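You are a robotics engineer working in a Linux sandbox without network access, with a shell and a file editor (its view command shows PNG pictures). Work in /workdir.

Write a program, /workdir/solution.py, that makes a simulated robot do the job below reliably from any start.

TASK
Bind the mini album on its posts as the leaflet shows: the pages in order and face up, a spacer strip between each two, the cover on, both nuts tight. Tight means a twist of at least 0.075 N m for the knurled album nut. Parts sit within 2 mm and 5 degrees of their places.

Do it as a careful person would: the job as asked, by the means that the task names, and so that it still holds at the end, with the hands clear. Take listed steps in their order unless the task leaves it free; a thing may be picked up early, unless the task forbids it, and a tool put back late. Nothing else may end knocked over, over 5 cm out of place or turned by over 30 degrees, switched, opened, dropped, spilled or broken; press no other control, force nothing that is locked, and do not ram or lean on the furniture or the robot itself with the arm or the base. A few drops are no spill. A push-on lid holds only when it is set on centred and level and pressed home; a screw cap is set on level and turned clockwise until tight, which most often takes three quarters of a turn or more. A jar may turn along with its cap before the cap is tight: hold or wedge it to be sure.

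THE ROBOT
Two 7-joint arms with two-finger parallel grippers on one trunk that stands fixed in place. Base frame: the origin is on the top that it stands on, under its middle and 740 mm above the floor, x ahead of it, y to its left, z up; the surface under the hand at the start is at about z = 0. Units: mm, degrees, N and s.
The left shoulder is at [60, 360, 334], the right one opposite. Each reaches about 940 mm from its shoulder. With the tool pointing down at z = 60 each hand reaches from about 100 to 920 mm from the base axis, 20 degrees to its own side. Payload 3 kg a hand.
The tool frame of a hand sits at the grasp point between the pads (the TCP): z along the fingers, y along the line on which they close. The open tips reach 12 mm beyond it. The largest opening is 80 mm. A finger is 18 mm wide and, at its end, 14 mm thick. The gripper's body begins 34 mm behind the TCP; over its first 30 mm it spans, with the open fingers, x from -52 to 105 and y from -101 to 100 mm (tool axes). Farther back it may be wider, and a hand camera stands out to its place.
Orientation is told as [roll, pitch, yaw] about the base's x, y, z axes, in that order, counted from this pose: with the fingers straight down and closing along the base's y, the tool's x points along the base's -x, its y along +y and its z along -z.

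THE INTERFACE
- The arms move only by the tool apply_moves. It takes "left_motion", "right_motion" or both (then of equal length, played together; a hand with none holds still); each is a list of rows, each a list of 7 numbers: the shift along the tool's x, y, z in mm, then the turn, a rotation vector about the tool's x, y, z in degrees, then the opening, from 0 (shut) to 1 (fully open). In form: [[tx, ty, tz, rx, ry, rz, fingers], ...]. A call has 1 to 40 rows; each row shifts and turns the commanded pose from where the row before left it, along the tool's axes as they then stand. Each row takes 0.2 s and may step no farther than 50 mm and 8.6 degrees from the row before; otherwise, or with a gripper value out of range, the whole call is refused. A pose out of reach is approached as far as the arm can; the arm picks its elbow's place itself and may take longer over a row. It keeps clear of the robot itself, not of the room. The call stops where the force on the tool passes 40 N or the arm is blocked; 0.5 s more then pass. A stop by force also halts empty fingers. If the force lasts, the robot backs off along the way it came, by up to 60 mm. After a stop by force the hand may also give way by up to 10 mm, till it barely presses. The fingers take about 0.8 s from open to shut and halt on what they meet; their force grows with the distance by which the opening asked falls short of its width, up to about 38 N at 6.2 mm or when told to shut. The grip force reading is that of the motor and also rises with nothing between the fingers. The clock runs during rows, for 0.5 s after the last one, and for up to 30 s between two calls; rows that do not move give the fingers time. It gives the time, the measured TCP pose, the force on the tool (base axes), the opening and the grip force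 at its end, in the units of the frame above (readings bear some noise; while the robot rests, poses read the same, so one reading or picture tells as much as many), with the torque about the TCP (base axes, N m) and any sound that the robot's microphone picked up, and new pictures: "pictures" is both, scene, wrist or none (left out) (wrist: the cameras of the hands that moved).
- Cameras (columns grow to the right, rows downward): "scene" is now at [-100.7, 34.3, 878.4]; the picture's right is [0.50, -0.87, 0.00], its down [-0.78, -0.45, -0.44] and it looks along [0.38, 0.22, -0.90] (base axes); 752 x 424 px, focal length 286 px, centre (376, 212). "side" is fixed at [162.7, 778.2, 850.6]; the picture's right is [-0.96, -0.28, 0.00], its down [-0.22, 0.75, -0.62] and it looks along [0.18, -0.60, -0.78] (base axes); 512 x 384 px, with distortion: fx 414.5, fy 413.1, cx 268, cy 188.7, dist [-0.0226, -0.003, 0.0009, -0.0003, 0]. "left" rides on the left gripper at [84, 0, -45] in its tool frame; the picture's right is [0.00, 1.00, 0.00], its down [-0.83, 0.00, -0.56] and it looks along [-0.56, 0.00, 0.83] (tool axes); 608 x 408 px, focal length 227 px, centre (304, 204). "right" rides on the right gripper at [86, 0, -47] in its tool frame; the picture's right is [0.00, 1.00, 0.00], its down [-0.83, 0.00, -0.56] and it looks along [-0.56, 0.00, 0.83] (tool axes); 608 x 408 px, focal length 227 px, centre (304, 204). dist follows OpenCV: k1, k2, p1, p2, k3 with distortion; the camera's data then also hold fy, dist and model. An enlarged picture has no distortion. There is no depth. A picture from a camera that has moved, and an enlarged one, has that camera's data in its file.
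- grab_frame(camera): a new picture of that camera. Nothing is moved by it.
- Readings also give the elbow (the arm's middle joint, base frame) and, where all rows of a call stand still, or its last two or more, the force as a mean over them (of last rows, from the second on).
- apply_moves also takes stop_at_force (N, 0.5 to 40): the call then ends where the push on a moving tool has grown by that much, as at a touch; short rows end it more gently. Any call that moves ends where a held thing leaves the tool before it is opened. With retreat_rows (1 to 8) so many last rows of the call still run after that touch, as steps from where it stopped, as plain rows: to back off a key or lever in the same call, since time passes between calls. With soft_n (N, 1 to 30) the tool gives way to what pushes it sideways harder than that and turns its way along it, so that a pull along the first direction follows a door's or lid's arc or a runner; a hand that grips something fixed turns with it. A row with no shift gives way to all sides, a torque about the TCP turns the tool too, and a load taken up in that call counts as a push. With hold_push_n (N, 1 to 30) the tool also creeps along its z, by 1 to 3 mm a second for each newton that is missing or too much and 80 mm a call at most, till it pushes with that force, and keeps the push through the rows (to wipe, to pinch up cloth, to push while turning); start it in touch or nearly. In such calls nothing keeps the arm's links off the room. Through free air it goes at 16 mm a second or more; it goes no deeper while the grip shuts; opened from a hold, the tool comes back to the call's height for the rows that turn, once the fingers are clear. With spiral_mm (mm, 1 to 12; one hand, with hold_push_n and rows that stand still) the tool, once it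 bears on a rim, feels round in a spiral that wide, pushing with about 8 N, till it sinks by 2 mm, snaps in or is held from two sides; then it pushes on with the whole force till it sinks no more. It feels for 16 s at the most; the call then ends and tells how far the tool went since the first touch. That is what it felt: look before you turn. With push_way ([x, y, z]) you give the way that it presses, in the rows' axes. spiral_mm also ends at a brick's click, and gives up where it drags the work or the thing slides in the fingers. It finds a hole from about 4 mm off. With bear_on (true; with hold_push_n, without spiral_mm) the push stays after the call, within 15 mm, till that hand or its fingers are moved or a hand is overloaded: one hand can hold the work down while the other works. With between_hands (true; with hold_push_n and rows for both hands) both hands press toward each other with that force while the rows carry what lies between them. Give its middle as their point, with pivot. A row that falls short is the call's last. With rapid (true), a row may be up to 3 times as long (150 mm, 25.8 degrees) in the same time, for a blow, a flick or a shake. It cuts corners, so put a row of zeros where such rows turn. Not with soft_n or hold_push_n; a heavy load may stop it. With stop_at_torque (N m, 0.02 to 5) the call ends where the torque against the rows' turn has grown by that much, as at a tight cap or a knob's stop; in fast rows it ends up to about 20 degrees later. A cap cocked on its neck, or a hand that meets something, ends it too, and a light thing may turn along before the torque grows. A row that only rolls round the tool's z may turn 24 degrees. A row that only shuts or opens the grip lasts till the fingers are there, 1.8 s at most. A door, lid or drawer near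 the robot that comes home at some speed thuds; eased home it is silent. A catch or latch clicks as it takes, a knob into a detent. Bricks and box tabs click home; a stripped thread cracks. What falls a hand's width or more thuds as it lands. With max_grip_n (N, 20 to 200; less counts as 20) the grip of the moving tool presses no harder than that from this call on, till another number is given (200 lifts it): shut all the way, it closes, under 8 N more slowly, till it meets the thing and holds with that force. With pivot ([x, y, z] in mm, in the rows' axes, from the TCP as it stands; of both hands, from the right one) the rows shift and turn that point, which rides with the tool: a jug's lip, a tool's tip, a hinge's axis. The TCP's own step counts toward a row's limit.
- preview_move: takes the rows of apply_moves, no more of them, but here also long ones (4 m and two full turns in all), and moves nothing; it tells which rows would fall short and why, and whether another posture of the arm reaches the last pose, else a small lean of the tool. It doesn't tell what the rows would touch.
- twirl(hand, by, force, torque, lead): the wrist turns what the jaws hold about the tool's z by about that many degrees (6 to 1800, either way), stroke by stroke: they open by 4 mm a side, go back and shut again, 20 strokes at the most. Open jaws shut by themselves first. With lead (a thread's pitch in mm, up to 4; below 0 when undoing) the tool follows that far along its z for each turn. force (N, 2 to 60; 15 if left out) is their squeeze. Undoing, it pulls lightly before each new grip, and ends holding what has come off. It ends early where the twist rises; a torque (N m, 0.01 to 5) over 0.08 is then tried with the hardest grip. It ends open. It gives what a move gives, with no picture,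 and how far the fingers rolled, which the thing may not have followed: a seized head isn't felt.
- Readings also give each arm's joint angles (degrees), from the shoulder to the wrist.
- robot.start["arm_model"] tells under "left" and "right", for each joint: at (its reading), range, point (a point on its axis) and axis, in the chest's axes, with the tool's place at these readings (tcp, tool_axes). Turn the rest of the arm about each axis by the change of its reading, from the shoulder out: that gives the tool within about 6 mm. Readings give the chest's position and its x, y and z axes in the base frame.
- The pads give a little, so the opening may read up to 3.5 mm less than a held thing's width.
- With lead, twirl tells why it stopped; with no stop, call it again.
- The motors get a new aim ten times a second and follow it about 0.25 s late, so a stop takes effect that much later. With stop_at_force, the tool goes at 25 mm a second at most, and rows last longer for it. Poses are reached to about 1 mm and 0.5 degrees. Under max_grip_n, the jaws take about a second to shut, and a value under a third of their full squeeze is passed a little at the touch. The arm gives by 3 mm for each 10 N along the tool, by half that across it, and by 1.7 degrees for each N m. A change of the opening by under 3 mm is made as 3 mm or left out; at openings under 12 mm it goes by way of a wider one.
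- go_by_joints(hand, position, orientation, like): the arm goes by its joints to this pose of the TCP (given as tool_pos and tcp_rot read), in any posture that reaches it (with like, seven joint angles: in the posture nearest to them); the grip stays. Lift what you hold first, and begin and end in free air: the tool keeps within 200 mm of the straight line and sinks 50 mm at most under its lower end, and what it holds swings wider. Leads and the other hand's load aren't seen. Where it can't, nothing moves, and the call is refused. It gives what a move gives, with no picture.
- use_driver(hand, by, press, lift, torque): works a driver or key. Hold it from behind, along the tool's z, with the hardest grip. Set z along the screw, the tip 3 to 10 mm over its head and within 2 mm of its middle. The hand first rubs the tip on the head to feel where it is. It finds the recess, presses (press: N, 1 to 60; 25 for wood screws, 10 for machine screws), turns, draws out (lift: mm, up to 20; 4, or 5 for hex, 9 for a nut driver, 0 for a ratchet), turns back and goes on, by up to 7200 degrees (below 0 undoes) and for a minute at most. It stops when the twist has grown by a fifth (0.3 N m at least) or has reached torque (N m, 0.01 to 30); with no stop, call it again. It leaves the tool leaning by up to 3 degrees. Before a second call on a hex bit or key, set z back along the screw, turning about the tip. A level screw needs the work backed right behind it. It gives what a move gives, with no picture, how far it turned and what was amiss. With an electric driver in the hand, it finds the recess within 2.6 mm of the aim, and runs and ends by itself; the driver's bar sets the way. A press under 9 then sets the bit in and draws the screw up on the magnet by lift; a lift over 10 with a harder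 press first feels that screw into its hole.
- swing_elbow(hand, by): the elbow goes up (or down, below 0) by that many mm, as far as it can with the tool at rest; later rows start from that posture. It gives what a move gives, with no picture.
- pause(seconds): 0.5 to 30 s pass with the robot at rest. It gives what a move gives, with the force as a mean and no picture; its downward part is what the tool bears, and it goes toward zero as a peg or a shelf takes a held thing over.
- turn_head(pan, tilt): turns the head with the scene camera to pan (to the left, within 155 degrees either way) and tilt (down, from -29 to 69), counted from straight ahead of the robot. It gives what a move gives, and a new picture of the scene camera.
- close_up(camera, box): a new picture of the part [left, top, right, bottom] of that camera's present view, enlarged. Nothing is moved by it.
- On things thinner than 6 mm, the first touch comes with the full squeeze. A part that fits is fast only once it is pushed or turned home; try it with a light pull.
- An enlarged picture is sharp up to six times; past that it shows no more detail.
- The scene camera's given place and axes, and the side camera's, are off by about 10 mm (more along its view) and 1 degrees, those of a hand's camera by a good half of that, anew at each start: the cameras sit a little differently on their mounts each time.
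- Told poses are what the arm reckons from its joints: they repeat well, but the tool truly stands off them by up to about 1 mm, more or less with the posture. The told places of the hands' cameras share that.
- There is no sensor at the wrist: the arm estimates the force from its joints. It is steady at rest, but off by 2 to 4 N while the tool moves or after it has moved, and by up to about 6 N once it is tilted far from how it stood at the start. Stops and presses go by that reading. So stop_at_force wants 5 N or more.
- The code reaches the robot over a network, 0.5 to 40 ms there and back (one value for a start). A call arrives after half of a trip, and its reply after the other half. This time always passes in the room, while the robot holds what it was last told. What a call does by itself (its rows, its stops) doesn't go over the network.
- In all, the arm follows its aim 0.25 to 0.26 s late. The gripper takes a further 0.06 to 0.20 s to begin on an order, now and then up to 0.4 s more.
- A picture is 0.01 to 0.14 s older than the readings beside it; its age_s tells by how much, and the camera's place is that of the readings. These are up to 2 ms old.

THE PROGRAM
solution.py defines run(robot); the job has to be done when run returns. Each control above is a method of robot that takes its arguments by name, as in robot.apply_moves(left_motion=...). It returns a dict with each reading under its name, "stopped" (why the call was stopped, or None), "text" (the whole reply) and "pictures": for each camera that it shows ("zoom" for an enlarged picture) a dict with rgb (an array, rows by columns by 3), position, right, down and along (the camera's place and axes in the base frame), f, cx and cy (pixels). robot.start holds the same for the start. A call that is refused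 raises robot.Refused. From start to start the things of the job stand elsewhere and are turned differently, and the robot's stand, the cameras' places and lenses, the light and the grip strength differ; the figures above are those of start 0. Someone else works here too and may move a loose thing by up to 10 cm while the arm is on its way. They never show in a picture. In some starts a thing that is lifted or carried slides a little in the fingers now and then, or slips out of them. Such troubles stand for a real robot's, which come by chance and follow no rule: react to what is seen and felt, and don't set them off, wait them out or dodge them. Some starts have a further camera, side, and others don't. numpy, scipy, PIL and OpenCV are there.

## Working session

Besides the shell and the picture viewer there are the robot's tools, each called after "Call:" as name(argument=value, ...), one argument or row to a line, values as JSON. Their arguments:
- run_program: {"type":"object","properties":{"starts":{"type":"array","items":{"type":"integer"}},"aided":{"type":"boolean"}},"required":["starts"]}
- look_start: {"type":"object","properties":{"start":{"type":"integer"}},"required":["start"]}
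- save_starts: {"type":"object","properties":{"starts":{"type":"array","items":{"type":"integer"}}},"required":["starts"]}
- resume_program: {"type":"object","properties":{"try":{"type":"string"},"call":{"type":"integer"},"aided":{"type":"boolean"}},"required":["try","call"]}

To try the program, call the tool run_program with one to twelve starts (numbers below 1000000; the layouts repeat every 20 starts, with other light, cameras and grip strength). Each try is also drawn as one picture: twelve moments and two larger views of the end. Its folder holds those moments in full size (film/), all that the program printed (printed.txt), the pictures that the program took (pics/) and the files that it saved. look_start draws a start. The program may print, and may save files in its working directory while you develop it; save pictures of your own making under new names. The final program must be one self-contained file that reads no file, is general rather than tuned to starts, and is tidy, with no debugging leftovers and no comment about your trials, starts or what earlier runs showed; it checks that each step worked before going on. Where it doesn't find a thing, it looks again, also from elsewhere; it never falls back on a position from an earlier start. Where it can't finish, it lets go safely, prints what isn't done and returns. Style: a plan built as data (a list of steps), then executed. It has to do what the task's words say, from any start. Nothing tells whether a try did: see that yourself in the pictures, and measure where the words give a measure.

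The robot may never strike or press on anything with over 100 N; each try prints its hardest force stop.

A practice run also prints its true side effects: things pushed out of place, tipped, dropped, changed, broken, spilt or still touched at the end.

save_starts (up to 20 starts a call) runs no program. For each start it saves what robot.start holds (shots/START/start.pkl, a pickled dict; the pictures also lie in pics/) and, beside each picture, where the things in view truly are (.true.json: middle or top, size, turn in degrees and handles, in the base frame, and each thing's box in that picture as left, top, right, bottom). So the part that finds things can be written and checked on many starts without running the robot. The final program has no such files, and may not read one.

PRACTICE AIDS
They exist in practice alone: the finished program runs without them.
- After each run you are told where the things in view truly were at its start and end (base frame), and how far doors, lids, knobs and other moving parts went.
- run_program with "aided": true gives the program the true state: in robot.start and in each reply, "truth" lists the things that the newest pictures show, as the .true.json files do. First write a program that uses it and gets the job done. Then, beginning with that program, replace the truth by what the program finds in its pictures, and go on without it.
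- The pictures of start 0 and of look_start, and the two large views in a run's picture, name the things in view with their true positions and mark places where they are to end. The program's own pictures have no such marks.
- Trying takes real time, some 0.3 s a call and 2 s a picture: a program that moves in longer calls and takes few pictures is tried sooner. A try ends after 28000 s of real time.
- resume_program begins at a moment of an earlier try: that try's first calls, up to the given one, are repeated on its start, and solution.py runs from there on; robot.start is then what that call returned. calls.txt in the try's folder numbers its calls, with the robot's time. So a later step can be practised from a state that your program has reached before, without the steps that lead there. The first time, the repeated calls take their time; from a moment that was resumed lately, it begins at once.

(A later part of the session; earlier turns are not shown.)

Call:
run_program(
  starts=[120,121,122,123,125,126,127,128,137,139],
  aided=true,
)

```text
start 120: the program ran to its end; ended at 655 s after 586 calls; force stops 0; side effects: none; picture: runs/020_start120/film.png
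truly, at the start (base frame, mm): blue album page middle [340.0, -20.0, 18.0], turned -90.0 degrees; spacer strip middle [335.0, 465.0, 16.0], turned 0.0 degrees; pink album page middle [255.0, 360.0, 18.0], turned -90.0 degrees; spacer strip middle [335.0, -125.0, 16.0], turned 0.0 degrees; green album page middle [425.0, 360.0, 18.0], turned -90.0 degrees; spacer strip middle [335.0, 515.0, 16.0], turned 0.0 degrees; yellow album page middle [255.0, -20.0, 18.0], turned -90.0 degrees; spacer strip middle [335.0, -175.0, 16.0], turned 0.0 degrees; purple album page middle [340.0, 360.0, 16.0], turned -90.0 degrees; rose-print album cover middle [425.0, -20.0, 16.0], turned -90.0 degrees; knurled album nut middle [380.0, 210.0, 12.0], turned -90.0 degrees; knurled album nut middle [380.0, 130.0, 12.0], turned -90.0 degrees; mini album leaflet middle [613.0, 295.0, 133.0], turned -89.0 degrees; grey craft board middle [350.0, 170.0, 7.0], turned -90.0 degrees; keepsake lid middle [590.0, -450.0, 19.0], turned -90.0 degrees; album back with posts middle [280.0, 170.0, 30.0], turned -90.0 degrees
truly, at the end (base frame, mm): blue album page middle [279.0, 171.0, 15.0], turned -90.0 degrees; spacer strip middle [335.0, 466.0, 16.0], turned 0.0 degrees; pink album page middle [280.0, 172.0, 22.0], turned -91.0 degrees; spacer strip middle [298.0, 171.0, 23.0], turned 90.0 degrees; green album page middle [279.0, 172.0, 29.0], turned -90.0 degrees; spacer strip middle [295.0, 102.0, 35.0], turned 102.0 degrees; yellow album page middle [255.0, -20.0, 18.0], turned -90.0 degrees; spacer strip middle [298.0, 171.0, 16.0], turned 90.0 degrees; purple album page middle [340.0, 361.0, 16.0], turned -90.0 degrees; rose-print album cover middle [425.0, -19.0, 16.0], turned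 -90.0 degrees; knurled album nut middle [380.0, 211.0, 12.0], turned -90.0 degrees; knurled album nut middle [380.0, 131.0, 12.0], turned -90.0 degrees; keepsake box middle [345.0, -450.0, 24.0], turned -90.0 degrees; napkin middle [549.0, 785.0, 25.0], its own corners [[579.0, 877.0, 2.0], [527.0, 819.0, 10.0], [568.0, 668.0, 0.0], [619.0, 694.0, 48.0]], 18% lying open; keepsake lid middle [590.0, -450.0, 19.0], turned -90.0 degrees
The leaflet's order: blue, pink, green, yellow, purple
  INJECT drop pink back 122 stack 7.0
  Trying again: the pink slipped out of the fingers
  INJECT drop spacer back 54 stack 10.0
  Trying again: the spacer slipped out of the fingers
  INJECT drop green back 9 stack 14.0
  Trying again: the green slipped out of the fingers
  INJECT drop spacer back 75 stack 17.0
Stopped: the spacer does not lie flat on the stack
Not done: put on spacer 3; put on page 4; put on spacer 4; put on page 5; put on the cover; screw the first nut tight; screw the second nut tight; make sure the first nut is still tight; clear the hands

start 121: the program ran to its end; ended at 693 s after 600 calls; force stops 0; side effects: none; picture: runs/020_start121/film.png
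truly, at the start (base frame, mm): blue album page middle [340.0, -20.0, 18.0], turned -90.0 degrees; spacer strip middle [335.0, 465.0, 16.0], turned 0.0 degrees; pink album page middle [255.0, 360.0, 18.0], turned -90.0 degrees; spacer strip middle [335.0, -125.0, 16.0], turned 0.0 degrees; green album page middle [425.0, 360.0, 18.0], turned -90.0 degrees; spacer strip middle [335.0, 515.0, 16.0], turned 0.0 degrees; yellow album page middle [255.0, -20.0, 18.0], turned -90.0 degrees; spacer strip middle [335.0, -175.0, 16.0], turned 0.0 degrees; purple album page middle [340.0, 360.0, 16.0], turned -90.0 degrees; rose-print album cover middle [425.0, -20.0, 16.0], turned -90.0 degrees; knurled album nut middle [380.0, 210.0, 12.0], turned -90.0 degrees; knurled album nut middle [365.0, 141.0, 12.0], turned 16.0 degrees; mini album leaflet middle [608.0, 152.0, 133.0], turned -90.0 degrees; keepsake lid middle [590.0, -450.0, 19.0], turned -90.0 degrees; grey craft board middle [350.0, 170.0, 7.0], turned -90.0 degrees; album back with posts middle [280.0, 170.0, 30.0], turned -90.0 degrees
truly, at the end (base frame, mm): blue album page middle [281.0, 171.0, 15.0], turned -90.0 degrees; spacer strip middle [299.0, 171.0, 27.0], turned 90.0 degrees; pink album page middle [280.0, 171.0, 22.0], turned -90.0 degrees; spacer strip middle [299.0, 171.0, 16.0], turned 90.0 degrees; green album page middle [425.0, 360.0, 18.0], turned -90.0 degrees; spacer strip middle [286.0, 173.0, 27.0], turned 90.0 degrees; yellow album page middle [255.0, -20.0, 18.0], turned -90.0 degrees; spacer strip middle [335.0, -175.0, 16.0], turned 0.0 degrees; purple album page middle [340.0, 360.0, 16.0], turned -90.0 degrees; rose-print album cover middle [425.0, -20.0, 16.0], turned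 -90.0 degrees; knurled album nut middle [380.0, 210.0, 12.0], turned -90.0 degrees; knurled album nut middle [365.0, 141.0, 12.0], turned 16.0 degrees; keepsake box middle [345.0, -450.0, 24.0], turned -90.0 degrees; napkin middle [549.0, 785.0, 25.0], its own corners [[580.0, 877.0, 2.0], [527.0, 819.0, 10.0], [568.0, 668.0, 0.0], [619.0, 694.0, 48.0]], 18% lying open; keepsake lid middle [590.0, -450.0, 19.0], turned -90.0 degrees
The leaflet's order: blue, pink, green, yellow, purple
  Trying again: the blue slipped out of the fingers
  INJECT drop spacer back 71 stack 3.0
  Trying again: the spacer slipped out of the fingers
  INJECT drop pink back 32 stack 7.0
  Trying again: the pink slipped out of the fingers
  INJECT drop spacer back 11 stack 10.0
  Trying again: the spacer slipped out of the fingers
  Trying again: the spacer lies out of reach
Stopped: the spacer does not lie flat on the stack
Not done: put on spacer 2; put on page 3; put on spacer 3; put on page 4; put on spacer 4; put on page 5; put on the cover; screw the first nut tight; screw the second nut tight; make sure the first nut is still tight; clear the hands

start 122: the program ran to its end; ended at 594 s after 496 calls; force stops 0; side effects: none; picture: runs/020_start122/film.png
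truly, at the start (base frame, mm): blue album page middle [340.0, -20.0, 18.0], turned -90.0 degrees; spacer strip middle [335.0, 465.0, 16.0], turned 0.0 degrees; pink album page middle [255.0, 360.0, 18.0], turned -90.0 degrees; spacer strip middle [335.0, -125.0, 16.0], turned 0.0 degrees; green album page middle [425.0, 360.0, 18.0], turned -90.0 degrees; spacer strip middle [335.0, 515.0, 16.0], turned 0.0 degrees; yellow album page middle [255.0, -20.0, 18.0], turned -90.0 degrees; spacer strip middle [335.0, -175.0, 16.0], turned 0.0 degrees; purple album page middle [340.0, 360.0, 16.0], turned -90.0 degrees; rose-print album cover middle [425.0, -20.0, 16.0], turned -90.0 degrees; knurled album nut middle [396.0, 220.0, 12.0], turned 76.0 degrees; knurled album nut middle [380.0, 130.0, 12.0], turned -90.0 degrees; mini album leaflet middle [619.0, 200.0, 133.0], turned -91.0 degrees; grey craft board middle [350.0, 170.0, 7.0], turned -90.0 degrees; keepsake lid middle [590.0, -450.0, 19.0], turned -90.0 degrees; keepsake box middle [345.0, -450.0, 24.0], turned -90.0 degrees
truly, at the end (base frame, mm): blue album page middle [291.0, 266.0, 19.0], turned -86.0 degrees; spacer strip middle [347.0, 560.0, 16.0], turned -2.0 degrees; pink album page middle [290.0, 265.0, 27.0], turned -86.0 degrees; spacer strip middle [299.0, 171.0, 16.0], turned 90.0 degrees; green album page middle [434.0, 452.0, 18.0], turned -92.0 degrees; spacer strip middle [349.0, 610.0, 16.0], turned -2.0 degrees; yellow album page middle [254.0, 77.0, 18.0], turned -92.0 degrees; spacer strip middle [329.0, -80.0, 16.0], turned -2.0 degrees; purple album page middle [349.0, 455.0, 16.0], turned -92.0 degrees; rose-print album cover middle [424.0, 73.0, 16.0], turned -92.0 degrees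; knurled album nut middle [402.0, 313.0, 12.0], turned 74.0 degrees; knurled album nut middle [383.0, 224.0, 12.0], turned -92.0 degrees; keepsake box middle [345.0, -450.0, 24.0], turned -90.0 degrees; napkin middle [549.0, 785.0, 25.0], its own corners [[580.0, 877.0, 2.0], [527.0, 819.0, 10.0], [568.0, 668.0, 0.0], [619.0, 694.0, 48.0]], 18% lying open; keepsake lid middle [590.0, -450.0, 19.0], turned -90.0 degrees
The leaflet's order: blue, pink, green, yellow, purple
  INJECT drop blue back 64 stack 0
  Trying again: the blue slipped out of the fingers
  INJECT drop spacer back 122 stack 3.0
Stopped: the spacer does not lie flat on the stack
Not done: put on spacer 2; put on page 3; put on spacer 3; put on page 4; put on spacer 4; put on page 5; put on the cover; screw the first nut tight; screw the second nut tight; make sure the first nut is still tight; clear the hands

start 123: the program ran to its end; ended at 462 s after 355 calls; force stops 0; side effects: none; picture: runs/020_start123/film.png
truly, at the start (base frame, mm): blue album page middle [340.0, -20.0, 18.0], turned -90.0 degrees; spacer strip middle [335.0, 465.0, 16.0], turned 0.0 degrees; pink album page middle [255.0, 360.0, 18.0], turned -90.0 degrees; spacer strip middle [335.0, -125.0, 16.0], turned 0.0 degrees; green album page middle [425.0, 360.0, 18.0], turned -90.0 degrees; spacer strip middle [335.0, 515.0, 16.0], turned 0.0 degrees; yellow album page middle [255.0, -20.0, 18.0], turned -90.0 degrees; spacer strip middle [335.0, -175.0, 16.0], turned 0.0 degrees; purple album page middle [340.0, 360.0, 16.0], turned -90.0 degrees; rose-print album cover middle [425.0, -20.0, 16.0], turned -90.0 degrees; knurled album nut middle [369.0, 220.0, 12.0], turned -79.0 degrees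; knurled album nut middle [380.0, 130.0, 12.0], turned -90.0 degrees; mini album leaflet middle [609.0, 228.0, 133.0], turned -90.0 degrees; grey craft board middle [350.0, 170.0, 7.0], turned -90.0 degrees; album back with posts middle [280.0, 170.0, 30.0], turned -90.0 degrees; keepsake lid middle [590.0, -450.0, 19.0], turned -90.0 degrees
truly, at the end (base frame, mm): blue album page middle [279.0, 171.0, 15.0], turned -90.0 degrees; spacer strip middle [298.0, 171.0, 20.0], turned 90.0 degrees; pink album page middle [255.0, 360.0, 18.0], turned -90.0 degrees; spacer strip middle [286.0, 173.0, 19.0], turned 90.0 degrees; green album page middle [425.0, 360.0, 18.0], turned -90.0 degrees; spacer strip middle [335.0, 515.0, 16.0], turned 0.0 degrees; yellow album page middle [255.0, -20.0, 18.0], turned -90.0 degrees; spacer strip middle [335.0, -175.0, 16.0], turned 0.0 degrees; purple album page middle [340.0, 360.0, 16.0], turned -90.0 degrees; rose-print album cover middle [425.0, -20.0, 16.0], turned -90.0 degrees; knurled album nut middle [369.0, 220.0, 12.0], turned -79.0 degrees; knurled album nut middle [380.0, 130.0, 12.0], turned -90.0 degrees; keepsake box middle [345.0, -450.0, 24.0], turned -90.0 degrees; napkin middle [549.0, 785.0, 25.0], its own corners [[579.0, 877.0, 2.0], [527.0, 819.0, 10.0], [568.0, 668.0, 0.0], [619.0, 694.0, 48.0]], 18% lying open; keepsake lid middle [590.0, -450.0, 19.0], turned -90.0 degrees
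The leaflet's order: blue, pink, green, yellow, purple
  INJECT drop spacer back 6 stack 3.0
  Trying again: the spacer slipped out of the fingers
  Trying again: the fingers did not get hold of the spacer
  Trying again: the spacer lies out of reach
  Trying again: the spacer slipped out of the fingers
Stopped: the spacer does not lie flat on the stack
Not done: put on spacer 1; put on page 2; put on spacer 2; put on page 3; put on spacer 3; put on page 4; put on spacer 4; put on page 5; put on the cover; screw the first nut tight; screw the second nut tight; make sure the first nut is still tight; clear the hands

start 125: the program ran to its end; ended at 421 s after 342 calls; force stops 0; side effects: none; picture: runs/020_start125/film.png
truly, at the start (base frame, mm): blue album page middle [340.0, -20.0, 18.0], turned -90.0 degrees; spacer strip middle [335.0, 465.0, 16.0], turned 0.0 degrees; pink album page middle [255.0, 360.0, 18.0], turned -90.0 degrees; spacer strip middle [335.0, -125.0, 16.0], turned 0.0 degrees; green album page middle [425.0, 360.0, 18.0], turned -90.0 degrees; spacer strip middle [335.0, 515.0, 16.0], turned 0.0 degrees; yellow album page middle [255.0, -20.0, 18.0], turned -90.0 degrees; spacer strip middle [335.0, -175.0, 16.0], turned 0.0 degrees; purple album page middle [340.0, 360.0, 16.0], turned -90.0 degrees; rose-print album cover middle [425.0, -20.0, 16.0], turned -90.0 degrees; knurled album nut middle [380.0, 210.0, 12.0], turned -90.0 degrees; knurled album nut middle [377.0, 111.0, 12.0], turned 14.0 degrees; mini album leaflet middle [618.0, 133.0, 133.0], turned -91.0 degrees; keepsake lid middle [590.0, -450.0, 19.0], turned -90.0 degrees; grey craft board middle [350.0, 170.0, 7.0], turned -90.0 degrees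; album back with posts middle [280.0, 170.0, 30.0], turned -90.0 degrees
truly, at the end (base frame, mm): blue album page middle [279.0, 171.0, 15.0], turned -90.0 degrees; spacer strip middle [335.0, 465.0, 16.0], turned 0.0 degrees; pink album page middle [255.0, 360.0, 18.0], turned -90.0 degrees; spacer strip middle [286.0, 164.0, 19.0], turned 90.0 degrees; green album page middle [425.0, 360.0, 18.0], turned -90.0 degrees; spacer strip middle [298.0, 171.0, 20.0], turned 90.0 degrees; yellow album page middle [255.0, -20.0, 18.0], turned -90.0 degrees; spacer strip middle [335.0, -175.0, 16.0], turned 0.0 degrees; purple album page middle [340.0, 360.0, 16.0], turned -90.0 degrees; rose-print album cover middle [425.0, -20.0, 16.0], turned -90.0 degrees; knurled album nut middle [380.0, 210.0, 12.0], turned -90.0 degrees; knurled album nut middle [377.0, 111.0, 12.0], turned 14.0 degrees; keepsake box middle [345.0, -450.0, 24.0], turned -90.0 degrees; napkin middle [549.0, 785.0, 25.0], its own corners [[580.0, 877.0, 2.0], [527.0, 819.0, 10.0], [568.0, 668.0, 0.0], [619.0, 694.0, 48.0]], 18% lying open; keepsake lid middle [590.0, -450.0, 19.0], turned -90.0 degrees
The leaflet's order: blue, pink, green, yellow, purple
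  INJECT drop blue back 73 stack 0
  Trying again: the blue slipped out of the fingers
  INJECT drop spacer back 21 stack 3.0
  Trying again: the spacer slipped out of the fingers
  Trying again: the spacer lies out of reach
Stopped: the spacer does not lie flat on the stack
Not done: put on spacer 1; put on page 2; put on spacer 2; put on page 3; put on spacer 3; put on page 4; put on spacer 4; put on page 5; put on the cover; screw the first nut tight; screw the second nut tight; make sure the first nut is still tight; clear the hands

start 126: the program ran to its end; ended at 518 s after 441 calls; force stops 0; side effects: none; picture: runs/020_start126/film.png
truly, at the start (base frame, mm): blue album page middle [290.0, 80.0, 18.0], turned -90.0 degrees; spacer strip middle [285.0, 565.0, 16.0], turned 0.0 degrees; pink album page middle [205.0, 460.0, 18.0], turned -90.0 degrees; spacer strip middle [285.0, -25.0, 16.0], turned 0.0 degrees; green album page middle [375.0, 460.0, 18.0], turned -90.0 degrees; spacer strip middle [285.0, 615.0, 16.0], turned 0.0 degrees; yellow album page middle [205.0, 80.0, 18.0], turned -90.0 degrees; spacer strip middle [285.0, -75.0, 16.0], turned 0.0 degrees; purple album page middle [290.0, 460.0, 16.0], turned -90.0 degrees; rose-print album cover middle [375.0, 80.0, 16.0], turned -90.0 degrees; knurled album nut middle [330.0, 310.0, 12.0], turned -90.0 degrees; knurled album nut middle [330.0, 230.0, 12.0], turned -90.0 degrees; mini album leaflet middle [564.0, 252.0, 133.0], turned -92.0 degrees; grey craft board middle [300.0, 270.0, 7.0], turned -90.0 degrees; album back with posts middle [230.0, 270.0, 30.0], turned -90.0 degrees; keepsake lid middle [540.0, -350.0, 19.0], turned -90.0 degrees
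truly, at the end (base frame, mm): blue album page middle [230.0, 271.0, 15.0], turned -90.0 degrees; spacer strip middle [285.0, 565.0, 16.0], turned 0.0 degrees; pink album page middle [230.0, 271.0, 22.0], turned -90.0 degrees; spacer strip middle [249.0, 270.0, 16.0], turned 90.0 degrees; green album page middle [375.0, 460.0, 18.0], turned -90.0 degrees; spacer strip middle [285.0, 615.0, 16.0], turned 0.0 degrees; yellow album page middle [201.0, 78.0, 18.0], turned -97.0 degrees; spacer strip middle [238.0, 256.0, 30.0], turned 92.0 degrees; purple album page middle [290.0, 460.0, 16.0], turned -90.0 degrees; rose-print album cover middle [375.0, 80.0, 16.0], turned -90.0 degrees; knurled album nut middle [330.0, 310.0, 12.0], turned -90.0 degrees; knurled album nut middle [330.0, 230.0, 12.0], turned -90.0 degrees; keepsake box middle [295.0, -350.0, 24.0], turned -90.0 degrees; napkin middle [499.0, 885.0, 25.0], its own corners [[529.0, 977.0, 2.0], [477.0, 919.0, 10.0], [518.0, 768.0, 0.0], [569.0, 794.0, 48.0]], 18% lying open
The leaflet's order: blue, pink, green, yellow, purple
  INJECT drop spacer back 61 stack 3.0
  Trying again: the spacer slipped out of the fingers
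  INJECT drop pink back 119 stack 7.0
  Trying again: the pink slipped out of the fingers
  INJECT drop spacer back 27 stack 10.0
Stopped: the spacer does not lie flat on the stack
Not done: put on spacer 2; put on page 3; put on spacer 3; put on page 4; put on spacer 4; put on page 5; put on the cover; screw the first nut tight; screw the second nut tight; make sure the first nut is still tight; clear the hands

start 127: the program ran to its end; ended at 1335 s after 912 calls; force stops 0; side effects: none; picture: runs/020_start127/film.png
truly, at the start (base frame, mm): blue album page middle [340.0, -20.0, 18.0], turned -90.0 degrees; spacer strip middle [335.0, 465.0, 16.0], turned 0.0 degrees; pink album page middle [255.0, 360.0, 18.0], turned -90.0 degrees; spacer strip middle [335.0, -125.0, 16.0], turned 0.0 degrees; green album page middle [425.0, 360.0, 18.0], turned -90.0 degrees; spacer strip middle [335.0, 515.0, 16.0], turned 0.0 degrees; yellow album page middle [255.0, -20.0, 18.0], turned -90.0 degrees; spacer strip middle [335.0, -175.0, 16.0], turned 0.0 degrees; purple album page middle [340.0, 360.0, 16.0], turned -90.0 degrees; rose-print album cover middle [425.0, -20.0, 16.0], turned -90.0 degrees; knurled album nut middle [380.0, 210.0, 12.0], turned -90.0 degrees; knurled album nut middle [379.0, 140.0, 12.0], turned -105.0 degrees; mini album leaflet middle [613.0, 170.0, 133.0], turned -90.0 degrees; keepsake lid middle [590.0, -450.0, 19.0], turned -90.0 degrees; grey craft board middle [350.0, 170.0, 7.0], turned -90.0 degrees; keepsake box middle [345.0, -450.0, 24.0], turned -90.0 degrees
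truly, at the end (base frame, mm): blue album page middle [280.0, 171.0, 15.0], turned -90.0 degrees; spacer strip middle [275.0, 152.0, 24.0], turned 96.0 degrees; pink album page middle [254.0, 127.0, 22.0], turned -92.0 degrees; spacer strip middle [291.0, 62.0, 18.0], turned 99.0 degrees; green album page middle [280.0, 171.0, 30.0], turned -90.0 degrees; spacer strip middle [298.0, 171.0, 18.0], turned 90.0 degrees; yellow album page middle [269.0, -20.0, 18.0], turned -86.0 degrees; spacer strip middle [298.0, 171.0, 23.0], turned 90.0 degrees; purple album page middle [340.0, 360.0, 16.0], turned -90.0 degrees; rose-print album cover middle [425.0, -20.0, 16.0], turned -90.0 degrees; knurled album nut middle [380.0, 210.0, 12.0], turned -90.0 degrees; knurled album nut middle [379.0, 140.0, 12.0], turned -105.0 degrees; keepsake box middle [345.0, -450.0, 24.0], turned -90.0 degrees; napkin middle [549.0, 785.0, 25.0], its own corners [[579.0, 877.0, 2.0], [527.0, 819.0, 10.0], [568.0, 668.0, 0.0], [619.0, 694.0, 48.0]], 18% lying open; keepsake lid middle [590.0, -450.0, 19.0], turned -90.0 degrees
The leaflet's order: blue, pink, green, yellow, purple
  INJECT drop spacer back 117 stack 3.0
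  Trying again: the spacer slipped out of the fingers
  Trying again: the spacer lies out of reach
  INJECT drop pink back 59 stack 7.0
  INJECT drop spacer back 21 stack 10.0
  Trying again: the spacer slipped out of the fingers
  INJECT drop green back 13 stack 14.0
  Trying again: the green slipped out of the fingers
  Trying again: the fingers did not get hold of the spacer
  Trying again: the spacer is not where it was
  Trying again: the spacer is not where it was
  Trying again: the spacer is not where it was
  Trying again: the spacer is not where it was
  Trying again: the spacer is not where it was
  Trying again: the spacer is not where it was
  Trying again: the spacer is not where it was
  Trying again: the spacer is not where it was
  Trying again: the spacer has moved
Stopped: it went wrong too often
Not done: put on spacer 3; put on page 4; put on spacer 4; put on page 5; put on the cover; screw the first nut tight; screw the second nut tight; make sure the first nut is still tight; clear the hands

start 128: the program ran to its end; ended at 648 s after 593 calls; force stops 0; side effects: none; picture: runs/020_start128/film.png
truly, at the start (base frame, mm): blue album page middle [340.0, 80.0, 18.0], turned -90.0 degrees; spacer strip middle [335.0, 565.0, 16.0], turned 0.0 degrees; pink album page middle [255.0, 460.0, 18.0], turned -90.0 degrees; spacer strip middle [335.0, -25.0, 16.0], turned 0.0 degrees; green album page middle [425.0, 460.0, 18.0], turned -90.0 degrees; spacer strip middle [335.0, 615.0, 16.0], turned 0.0 degrees; yellow album page middle [255.0, 80.0, 18.0], turned -90.0 degrees; spacer strip middle [335.0, -75.0, 16.0], turned 0.0 degrees; purple album page middle [340.0, 460.0, 16.0], turned -90.0 degrees; rose-print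 album cover middle [425.0, 80.0, 16.0], turned -90.0 degrees; knurled album nut middle [367.0, 316.0, 12.0], turned -117.0 degrees; knurled album nut middle [380.0, 230.0, 12.0], turned -90.0 degrees; mini album leaflet middle [612.0, 253.0, 133.0], turned -90.0 degrees; grey craft board middle [350.0, 270.0, 7.0], turned -90.0 degrees; album back with posts middle [280.0, 270.0, 30.0], turned -90.0 degrees; keepsake lid middle [590.0, -350.0, 19.0], turned -90.0 degrees
truly, at the end (base frame, mm): blue album page middle [279.0, 270.0, 15.0], turned -90.0 degrees; spacer strip middle [298.0, 271.0, 23.0], turned 90.0 degrees; pink album page middle [279.0, 271.0, 22.0], turned -90.0 degrees; spacer strip middle [335.0, -25.0, 16.0], turned 0.0 degrees; green album page middle [263.0, 181.0, 25.0], turned -90.0 degrees; spacer strip middle [298.0, 270.0, 27.0], turned 90.0 degrees; yellow album page middle [255.0, 80.0, 18.0], turned -90.0 degrees; spacer strip middle [298.0, 271.0, 16.0], turned 90.0 degrees; purple album page middle [340.0, 460.0, 16.0], turned -90.0 degrees; rose-print album cover middle [425.0, 80.0, 16.0], turned -90.0 degrees; knurled album nut middle [367.0, 316.0, 12.0], turned -117.0 degrees; knurled album nut middle [380.0, 230.0, 12.0], turned -90.0 degrees; keepsake box middle [345.0, -350.0, 24.0], turned -90.0 degrees; napkin middle [549.0, 885.0, 25.0], its own corners [[579.0, 977.0, 2.0], [527.0, 919.0, 10.0], [568.0, 768.0, 0.0], [619.0, 794.0, 48.0]], 18% lying open
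The leaflet's order: blue, pink, green, yellow, purple
  INJECT drop green back 105 stack 14.0
Stopped: the spacer does not lie flat on the stack
Not done: put on spacer 3; put on page 4; put on spacer 4; put on page 5; put on the cover; screw the first nut tight; screw the second nut tight; make sure the first nut is still tight; clear the hands

start 137: the program ran to its end; ended at 541 s after 449 calls; force stops 0; side effects: none; picture: runs/020_start137/film.png
truly, at the start (base frame, mm): blue album page middle [290.0, 30.0, 18.0], turned -90.0 degrees; spacer strip middle [285.0, 515.0, 16.0], turned 0.0 degrees; pink album page middle [205.0, 410.0, 18.0], turned -90.0 degrees; spacer strip middle [285.0, -75.0, 16.0], turned 0.0 degrees; green album page middle [375.0, 410.0, 18.0], turned -90.0 degrees; spacer strip middle [285.0, 565.0, 16.0], turned 0.0 degrees; yellow album page middle [205.0, 30.0, 18.0], turned -90.0 degrees; spacer strip middle [285.0, -125.0, 16.0], turned 0.0 degrees; purple album page middle [290.0, 410.0, 16.0], turned -90.0 degrees; rose-print album cover middle [375.0, 30.0, 16.0], turned -90.0 degrees; knurled album nut middle [330.0, 260.0, 12.0], turned -90.0 degrees; knurled album nut middle [312.0, 198.0, 12.0], turned -24.0 degrees; mini album leaflet middle [570.0, 230.0, 133.0], turned -89.0 degrees; keepsake lid middle [540.0, -400.0, 19.0], turned -90.0 degrees; grey craft board middle [300.0, 220.0, 7.0], turned -90.0 degrees; keepsake box middle [295.0, -400.0, 24.0], turned -90.0 degrees
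truly, at the end (base frame, mm): blue album page middle [229.0, 221.0, 15.0], turned -90.0 degrees; spacer strip middle [285.0, 515.0, 16.0], turned 0.0 degrees; pink album page middle [231.0, 221.0, 27.0], turned -90.0 degrees; spacer strip middle [232.0, 162.0, 21.0], turned 90.0 degrees; green album page middle [375.0, 410.0, 18.0], turned -90.0 degrees; spacer strip middle [285.0, 565.0, 16.0], turned 0.0 degrees; yellow album page middle [205.0, 30.0, 18.0], turned -90.0 degrees; spacer strip middle [285.0, -125.0, 16.0], turned 0.0 degrees; purple album page middle [290.0, 410.0, 16.0], turned -90.0 degrees; rose-print album cover middle [375.0, 30.0, 16.0], turned -90.0 degrees; knurled album nut middle [330.0, 260.0, 12.0], turned -90.0 degrees; knurled album nut middle [312.0, 198.0, 12.0], turned -24.0 degrees; keepsake box middle [295.0, -400.0, 24.0], turned -90.0 degrees; napkin middle [499.0, 835.0, 25.0], its own corners [[530.0, 927.0, 2.0], [477.0, 869.0, 10.0], [518.0, 718.0, 0.0], [569.0, 744.0, 48.0]], 18% lying open; keepsake lid middle [540.0, -400.0, 19.0], turned -90.0 degrees
The leaflet's order: blue, pink, green, yellow, purple
  INJECT drop blue back 35 stack 0
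  Trying again: the blue slipped out of the fingers
  INJECT drop spacer back 67 stack 3.0
  Trying again: the pink slipped out of the fingers
Stopped: the pink does not lie flat on the stack
Not done: put on page 2; put on spacer 2; put on page 3; put on spacer 3; put on page 4; put on spacer 4; put on page 5; put on the cover; screw the first nut tight; screw the second nut tight; make sure the first nut is still tight; clear the hands

start 139: the program ran to its end; ended at 784 s after 799 calls; force stops 0; side effects: none; picture: runs/020_start139/film.png
truly, at the start (base frame, mm): blue album page middle [290.0, -120.0, 18.0], turned -90.0 degrees; spacer strip middle [285.0, 365.0, 16.0], turned 0.0 degrees; pink album page middle [205.0, 260.0, 18.0], turned -90.0 degrees; spacer strip middle [285.0, -225.0, 16.0], turned 0.0 degrees; green album page middle [375.0, 260.0, 18.0], turned -90.0 degrees; spacer strip middle [285.0, 415.0, 16.0], turned 0.0 degrees; yellow album page middle [205.0, -120.0, 18.0], turned -90.0 degrees; spacer strip middle [285.0, -275.0, 16.0], turned 0.0 degrees; purple album page middle [290.0, 260.0, 16.0], turned -90.0 degrees; rose-print album cover middle [375.0, -120.0, 16.0], turned -90.0 degrees; knurled album nut middle [330.0, 110.0, 12.0], turned -90.0 degrees; knurled album nut middle [330.0, 30.0, 12.0], turned -90.0 degrees; mini album leaflet middle [563.0, 53.0, 133.0], turned -90.0 degrees; keepsake lid middle [540.0, -550.0, 19.0], turned -90.0 degrees; grey craft board middle [300.0, 70.0, 7.0], turned -90.0 degrees; keepsake box middle [295.0, -550.0, 24.0], turned -90.0 degrees
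truly, at the end (base frame, mm): blue album page middle [229.0, 70.0, 15.0], turned -90.0 degrees; spacer strip middle [248.0, 70.0, 23.0], turned 90.0 degrees; pink album page middle [229.0, 70.0, 22.0], turned -90.0 degrees; spacer strip middle [248.0, 70.0, 27.0], turned 90.0 degrees; green album page middle [213.0, 141.0, 24.0], turned -94.0 degrees; spacer strip middle [248.0, 70.0, 16.0], turned 90.0 degrees; yellow album page middle [229.0, 70.0, 33.0], turned -90.0 degrees; spacer strip middle [247.0, 70.0, 34.0], turned 90.0 degrees; purple album page middle [290.0, 260.0, 16.0], turned -90.0 degrees; rose-print album cover middle [375.0, -120.0, 16.0], turned -90.0 degrees; knurled album nut middle [330.0, 110.0, 12.0], turned -90.0 degrees; knurled album nut middle [330.0, 30.0, 12.0], turned -90.0 degrees; keepsake box middle [295.0, -550.0, 24.0], turned -90.0 degrees; napkin middle [499.0, 685.0, 25.0], its own corners [[529.0, 777.0, 2.0], [477.0, 719.0, 10.0], [518.0, 568.0, 0.0], [569.0, 594.0, 48.0]], 18% lying open; keepsake lid middle [540.0, -550.0, 19.0], turned -90.0 degrees
The leaflet's order: blue, pink, green, yellow, purple
  INJECT drop pink back 61 stack 7.0
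  Trying again: the pink slipped out of the fingers
  INJECT drop green back 79 stack 14.0
  INJECT drop yellow back 126 stack 21.0
  Trying again: the yellow slipped out of the fingers
Stopped: the spacer does not lie flat on the stack
Not done: put on spacer 4; put on page 5; put on the cover; screw the first nut tight; screw the second nut tight; make sure the first nut is still tight; clear the hands
```

```bash
cd /workdir; dev/lg 020_start122 "Step 8" 75
```

```text
Step 8: put on spacer 1   [397s]
  choice ('right', True, (0, 0, 90)) [54.7, 29.0, 8.2, 117.2, -6.8, 34.1, -22.4]
  look spacer [334.7 -125.2 19.1] h-90.0 t0.4  TRUE [335.0, -125.0, 16.0] y0.0 t0 z[14.0, 18.0]
  choice ('right', True, (0, 0, 90)) [53.9, 3.4, -13.1, 161.6, -4.9, 17.0, 45.5]
  close spacer [334.8 -125.3 18.5] h-90.0 t0.4 s 0.98  TRUE [335.0, -125.0, 16.0] y0.0 t0 z[14.0, 18.0]
  grip overlap 5.3 width 15.8 hand [335.3 -124.8 25.2] h0.0 t0.2
  INJECT drop spacer back 122 stack 3.0   [420s]
  LOST spacer at [283.6 63.0 66.8] h-0.3 t0.2 t 370.2
  fell to [281.8 65.8 52.1] h0.8 t30.2  TRUE [285.0, 59.0, 18.0] y90.0 t16 z[14.0, 23.0]
  top spacer s 0.62 off [ 0.79 -0.4  -1.71] tilt 3.8  TRUE [285.0, 59.0, 18.0] y90.0 t16 z[14.0, 23.0]
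  posts [298.3 170.3 11.2] h-0.1 t0.0 s 0.90  TRUE [280.0, 170.0, 30.0] y-90.0 t0 z[6.0, 53.0]
  top spacer s 0.62 off [ 0.67 -0.23 -2.79] tilt 2.1  TRUE [285.0, 59.0, 18.0] y90.0 t16 z[14.0, 23.0]
  top spacer s 0.63 off [ 0.54 -0.31 -2.65] tilt 2.0  TRUE [285.0, 59.0, 18.0] y90.0 t16 z[14.0, 23.0]
  top spacer s 0.62 off [ 0.82 -0.45 -1.74] tilt 3.8  TRUE [285.0, 59.0, 18.0] y90.0 t16 z[14.0, 23.0]
  posts [298.2 170.2 11.2] h-0.1 t0.0 s 0.91  TRUE [280.0, 170.0, 30.0] y-90.0 t0 z[6.0, 53.0]
Step 9: put on page 2   [478s]
    by joints right [329.8 -619.9 299.5] h-45.0 t0.1 [-44.0, -28.5, 0.1, 152.2, 0.0, 56.4, 1.1] None
  choice ('left', False, (30, 50, 90)) [-43.9, -28.7, 0.0, 152.4, -0.1, 56.2, 1.1]
  look pink [254.9 361.0 16.4] h0.3 t0.0  TRUE [255.0, 360.0, 18.0] y-90.0 t0 z[14.0, 21.0]
  choice ('left', False, (30, 50, 90)) [-97.0, -75.7, 91.7, 173.6, 89.8, 105.9, -0.8]
  close pink [254.9 361.0 16.5] h0.3 t0.0 s 1.00  TRUE [255.0, 360.0, 18.0] y-90.0 t0 z[14.0, 21.0]
  grip overlap 4.2 width 53.1 hand [255.4 410.7 22.5] h90.1 t30.4
  held pink s 1.00 change [-0.38  0.37  0.04  0.04  0.16  0.31] at [340.5 -17.5 41.7] h0.4 t0.1  TRUE [341.0, -18.0, 43.0] y-90.0 t0 z[39.0, 46.0]
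    stopped left [340.0 31.6 22.8] h89.7 t30.4 w 53.1: force row 6
    by joints left [409.8 -110.4 280.0] h-45.2 t0.3 [53.2, 9.4, 0.1, 114.4, 0.3, 56.2, 8.0] None
    by joints left [329.5 620.2 300.1] h44.9 t0.2 [-43.9, -28.7, -0.1, 152.3, 0.1, 56.2, 0.9] None
    by joints right [409.9 110.5 280.0] h45.1 t0.1 [54.7, 9.4, -1.4, 114.4, 0.3, 56.1, 8.0] None
  choice ('right', True, (0, 0, 90)) [54.7, 9.4, -1.4, 114.4, 0.3, 56.1, 8.0]
  look pink [339.4 -19.0 17.4] h-0.4 t0.2  TRUE [340.0, -19.0, 18.0] y-90.0 t0 z[14.0, 21.0]
  choice ('right', True, (0, 0, 90)) [48.2, 11.7, 2.3, 148.3, -2.1, 20.1, -37.5]
  close pink [339.4 -19.1 17.4] h-0.4 t0.1 s 1.00  TRUE [340.0, -19.0, 18.0] y-90.0 t0 z[14.0, 21.0]
  grip overlap 4.5 width 52.8 hand [339.4 -18.9 25.0] h89.8 t0.3
  held pink s 0.97 change [ 0.11 -0.04 -0.11  0.1   0.18 -0.2 ] at [279.6 169.9 66.8] h-0.4 t0.4  TRUE [280.0, 170.0, 67.0] y-90.0 t0 z[63.0, 71.0]
  held pink s 0.94 change [-0.44  0.1   0.36  0.03 -0.09  0.01] at [279.1 170.0 52.5] h0.1 t0.2  TRUE [279.0, 170.0, 53.0] y-90.0 t0 z[49.0, 57.0]
  engaged [[-0.5, -40.2, 38.4], [-0.8, 39.8, 38.2]] F [-0.8, -0.8, -1.8]
    stopped right [279.7 169.7 29.8] h89.8 t0.1 w 52.8: force row 11
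  lowered gap 0.7 F [-2.5, -1.1, 2.3]
  top pink s 0.89 off [-0.22 -0.6  -0.09] tilt 0.7  TRUE [280.0, 170.0, 22.0] y-90.0 t0 z[18.0, 26.0]
  posts [298.2 170.1 11.2] h-0.0 t0.0 s 0.88  TRUE [280.0, 170.0, 30.0] y-90.0 t0 z[6.0, 53.0]
Step 10: put on spacer 2   [589s]
  choice ('right', True, (0, 0, 90)) [59.4, 28.8, 3.5, 117.0, -3.1, 34.6, -25.1]
  look spacer [282.5 59.0 15.4] h1.4 t8.0  TRUE [284.0, 59.0, 19.0] y90.0 t2 z[14.0, 23.0]
  choice ('right', True, (0, 0, 90)) [36.5, 18.2, 18.4, 130.1, 26.6, 51.0, -57.4]
  look spacer [283.9 56.9 19.6] h0.4 t9.2  TRUE [284.0, 59.0, 19.0] y90.0 t2 z[14.0, 23.0]
  close spacer [283.8 57.1 19.4] h0.7 t8.6 s 0.68  TRUE [284.0, 59.0, 19.0] y90.0 t2 z[14.0, 23.0]
  grip overlap 4.8 width 16.2 hand [283.8 58.8 26.3] h90.7 t8.4
  held spacer s 0.96 change [ 0.46  1.09  1.93  6.82 -0.24 -0.19] at [297.5 170.7 69.4] h0.3 t6.7  TRUE [298.0, 171.0, 67.0] y90.0 t7 z[57.0, 77.0]
  held spacer s 0.90 change [-0.06 -0.14 -0.    0.06  0.09  0.04] at [298.1 170.5 52.7] h0.0 t0.2  TRUE [298.0, 171.0, 50.0] y90.0 t0 z[48.0, 53.0]
  engaged [[-0.1, -39.5, 37.4], [-0.1, 40.5, 37.5]] F [-1.4, -5.2, 2.0]
  lowered gap -2.3 F [-1.0, 0.4, 2.4]
  top spacer s 0.68 off [ 0.45 -0.06 -6.77] tilt 7.0  TRUE [299.0, 171.0, 16.0] y90.0 t7 z[6.0, 27.0]
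  top spacer s 0.68 off [ 0.55  0.14 -6.85] tilt 7.3  TRUE [299.0, 171.0, 16.0] y90.0 t7 z[6.0, 27.0]
  top spacer s 0.69 off [ 0.59 -0.15 -6.03] tilt 7.3  TRUE [299.0, 171.0, 16.0] y90.0 t7 z[6.0, 27.0]
  top spacer s 0.70 off [ 0.7  -0.03 -6.39] tilt 7.3  TRUE [299.0, 171.0, 16.0] y90.0 t7 z[6.0, 27.0]
Stopped: the spacer does not lie flat on the stack   [734s]
Not done: put on spacer 2; put on page 3; put on spacer 3; put on page 4; put on spacer 4; put on page 5; put on the cover; screw the first nut tight; screw the second nut tight; make sure the first n
    by joints right [329.5 -620.2 299.4] h-44.8 t0.0 [-43.8, -28.5, -0.1, 152.2, -0.1, 56.3, 0.9] None
```

View /workdir/runs/020_start122/film.png

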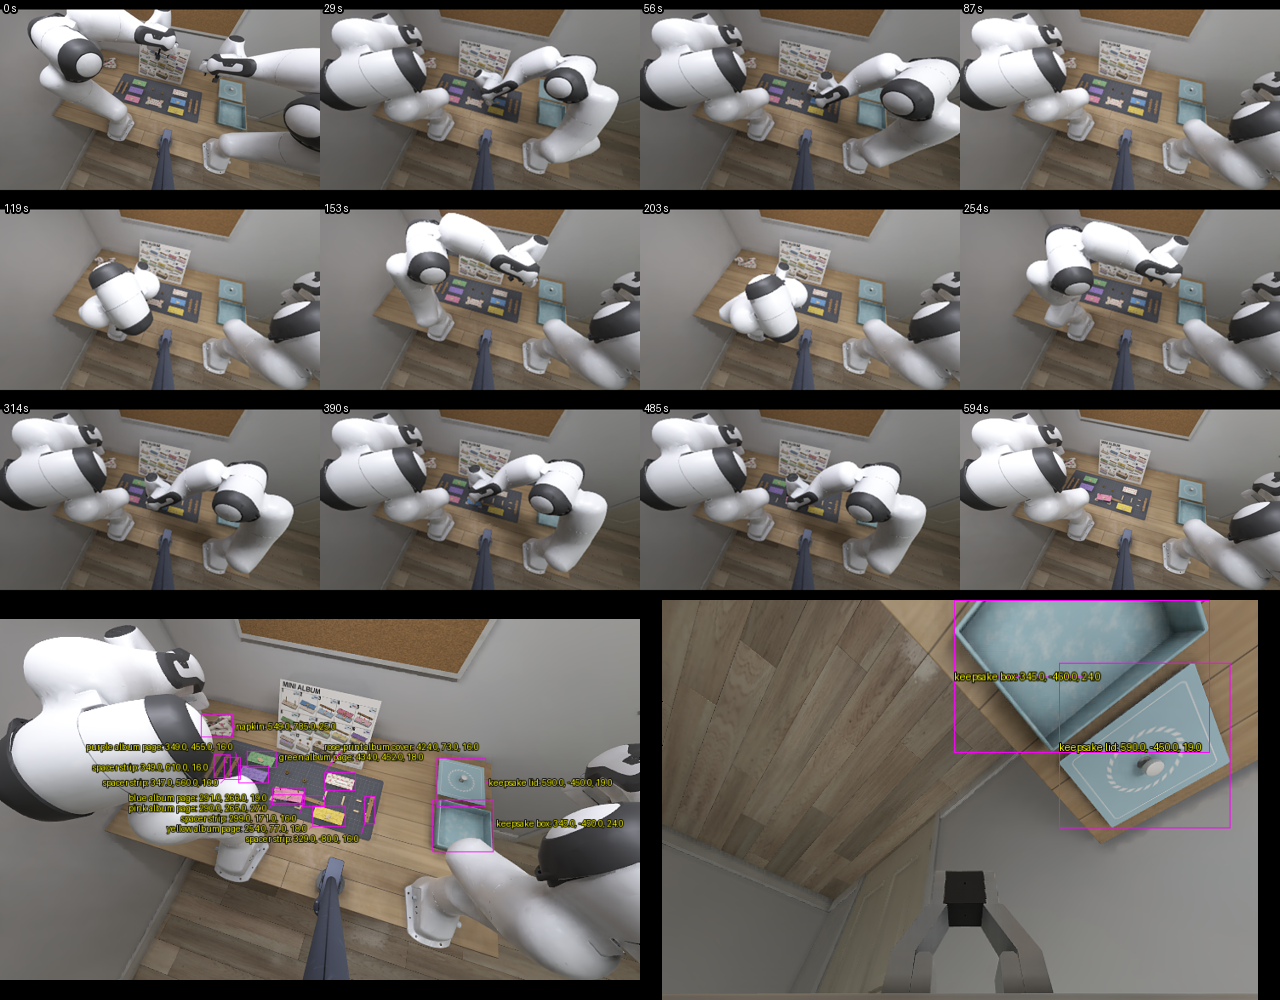

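```bash
cd /workdir; ls; wc -l src/*; cat build.sh; ls dev | head -80
```

```text
build.sh
dev
pics
runs
shots
solution.py
src
src_017
src_018
src_019
start0
  116 src/dbg.py
  520 src/p1_vision.py
  235 src/p2_arm.py
  889 src/p3_job.py
 1760 total
#!/bin/bash
cd /workdir
if [ "$1" = final ]; then cat src/p1_vision.py src/p2_arm.py src/p3_job.py | grep -v '#D$' > solution.py
else cat src/p1_vision.py src/p2_arm.py src/p3_job.py src/dbg.py > solution.py; fi
python3 -c "import solution" && wc -l solution.py
a.png
b.png
c.png
cases.py
col.py
ed.py
exp2.py
exp3.py
exp4.py
exp5.py
exp_post.py
final_019.py
fit0.py
fitnut.py
geo.py
layouts.py
lg
lib0.py
lib1.py
m0.png
m1.png
mont.py
off.py
off2.py
t1.py
t106.py
t2.py
t3.py
t4.py
t5.py
t6.py
t7.py
t8.py
```

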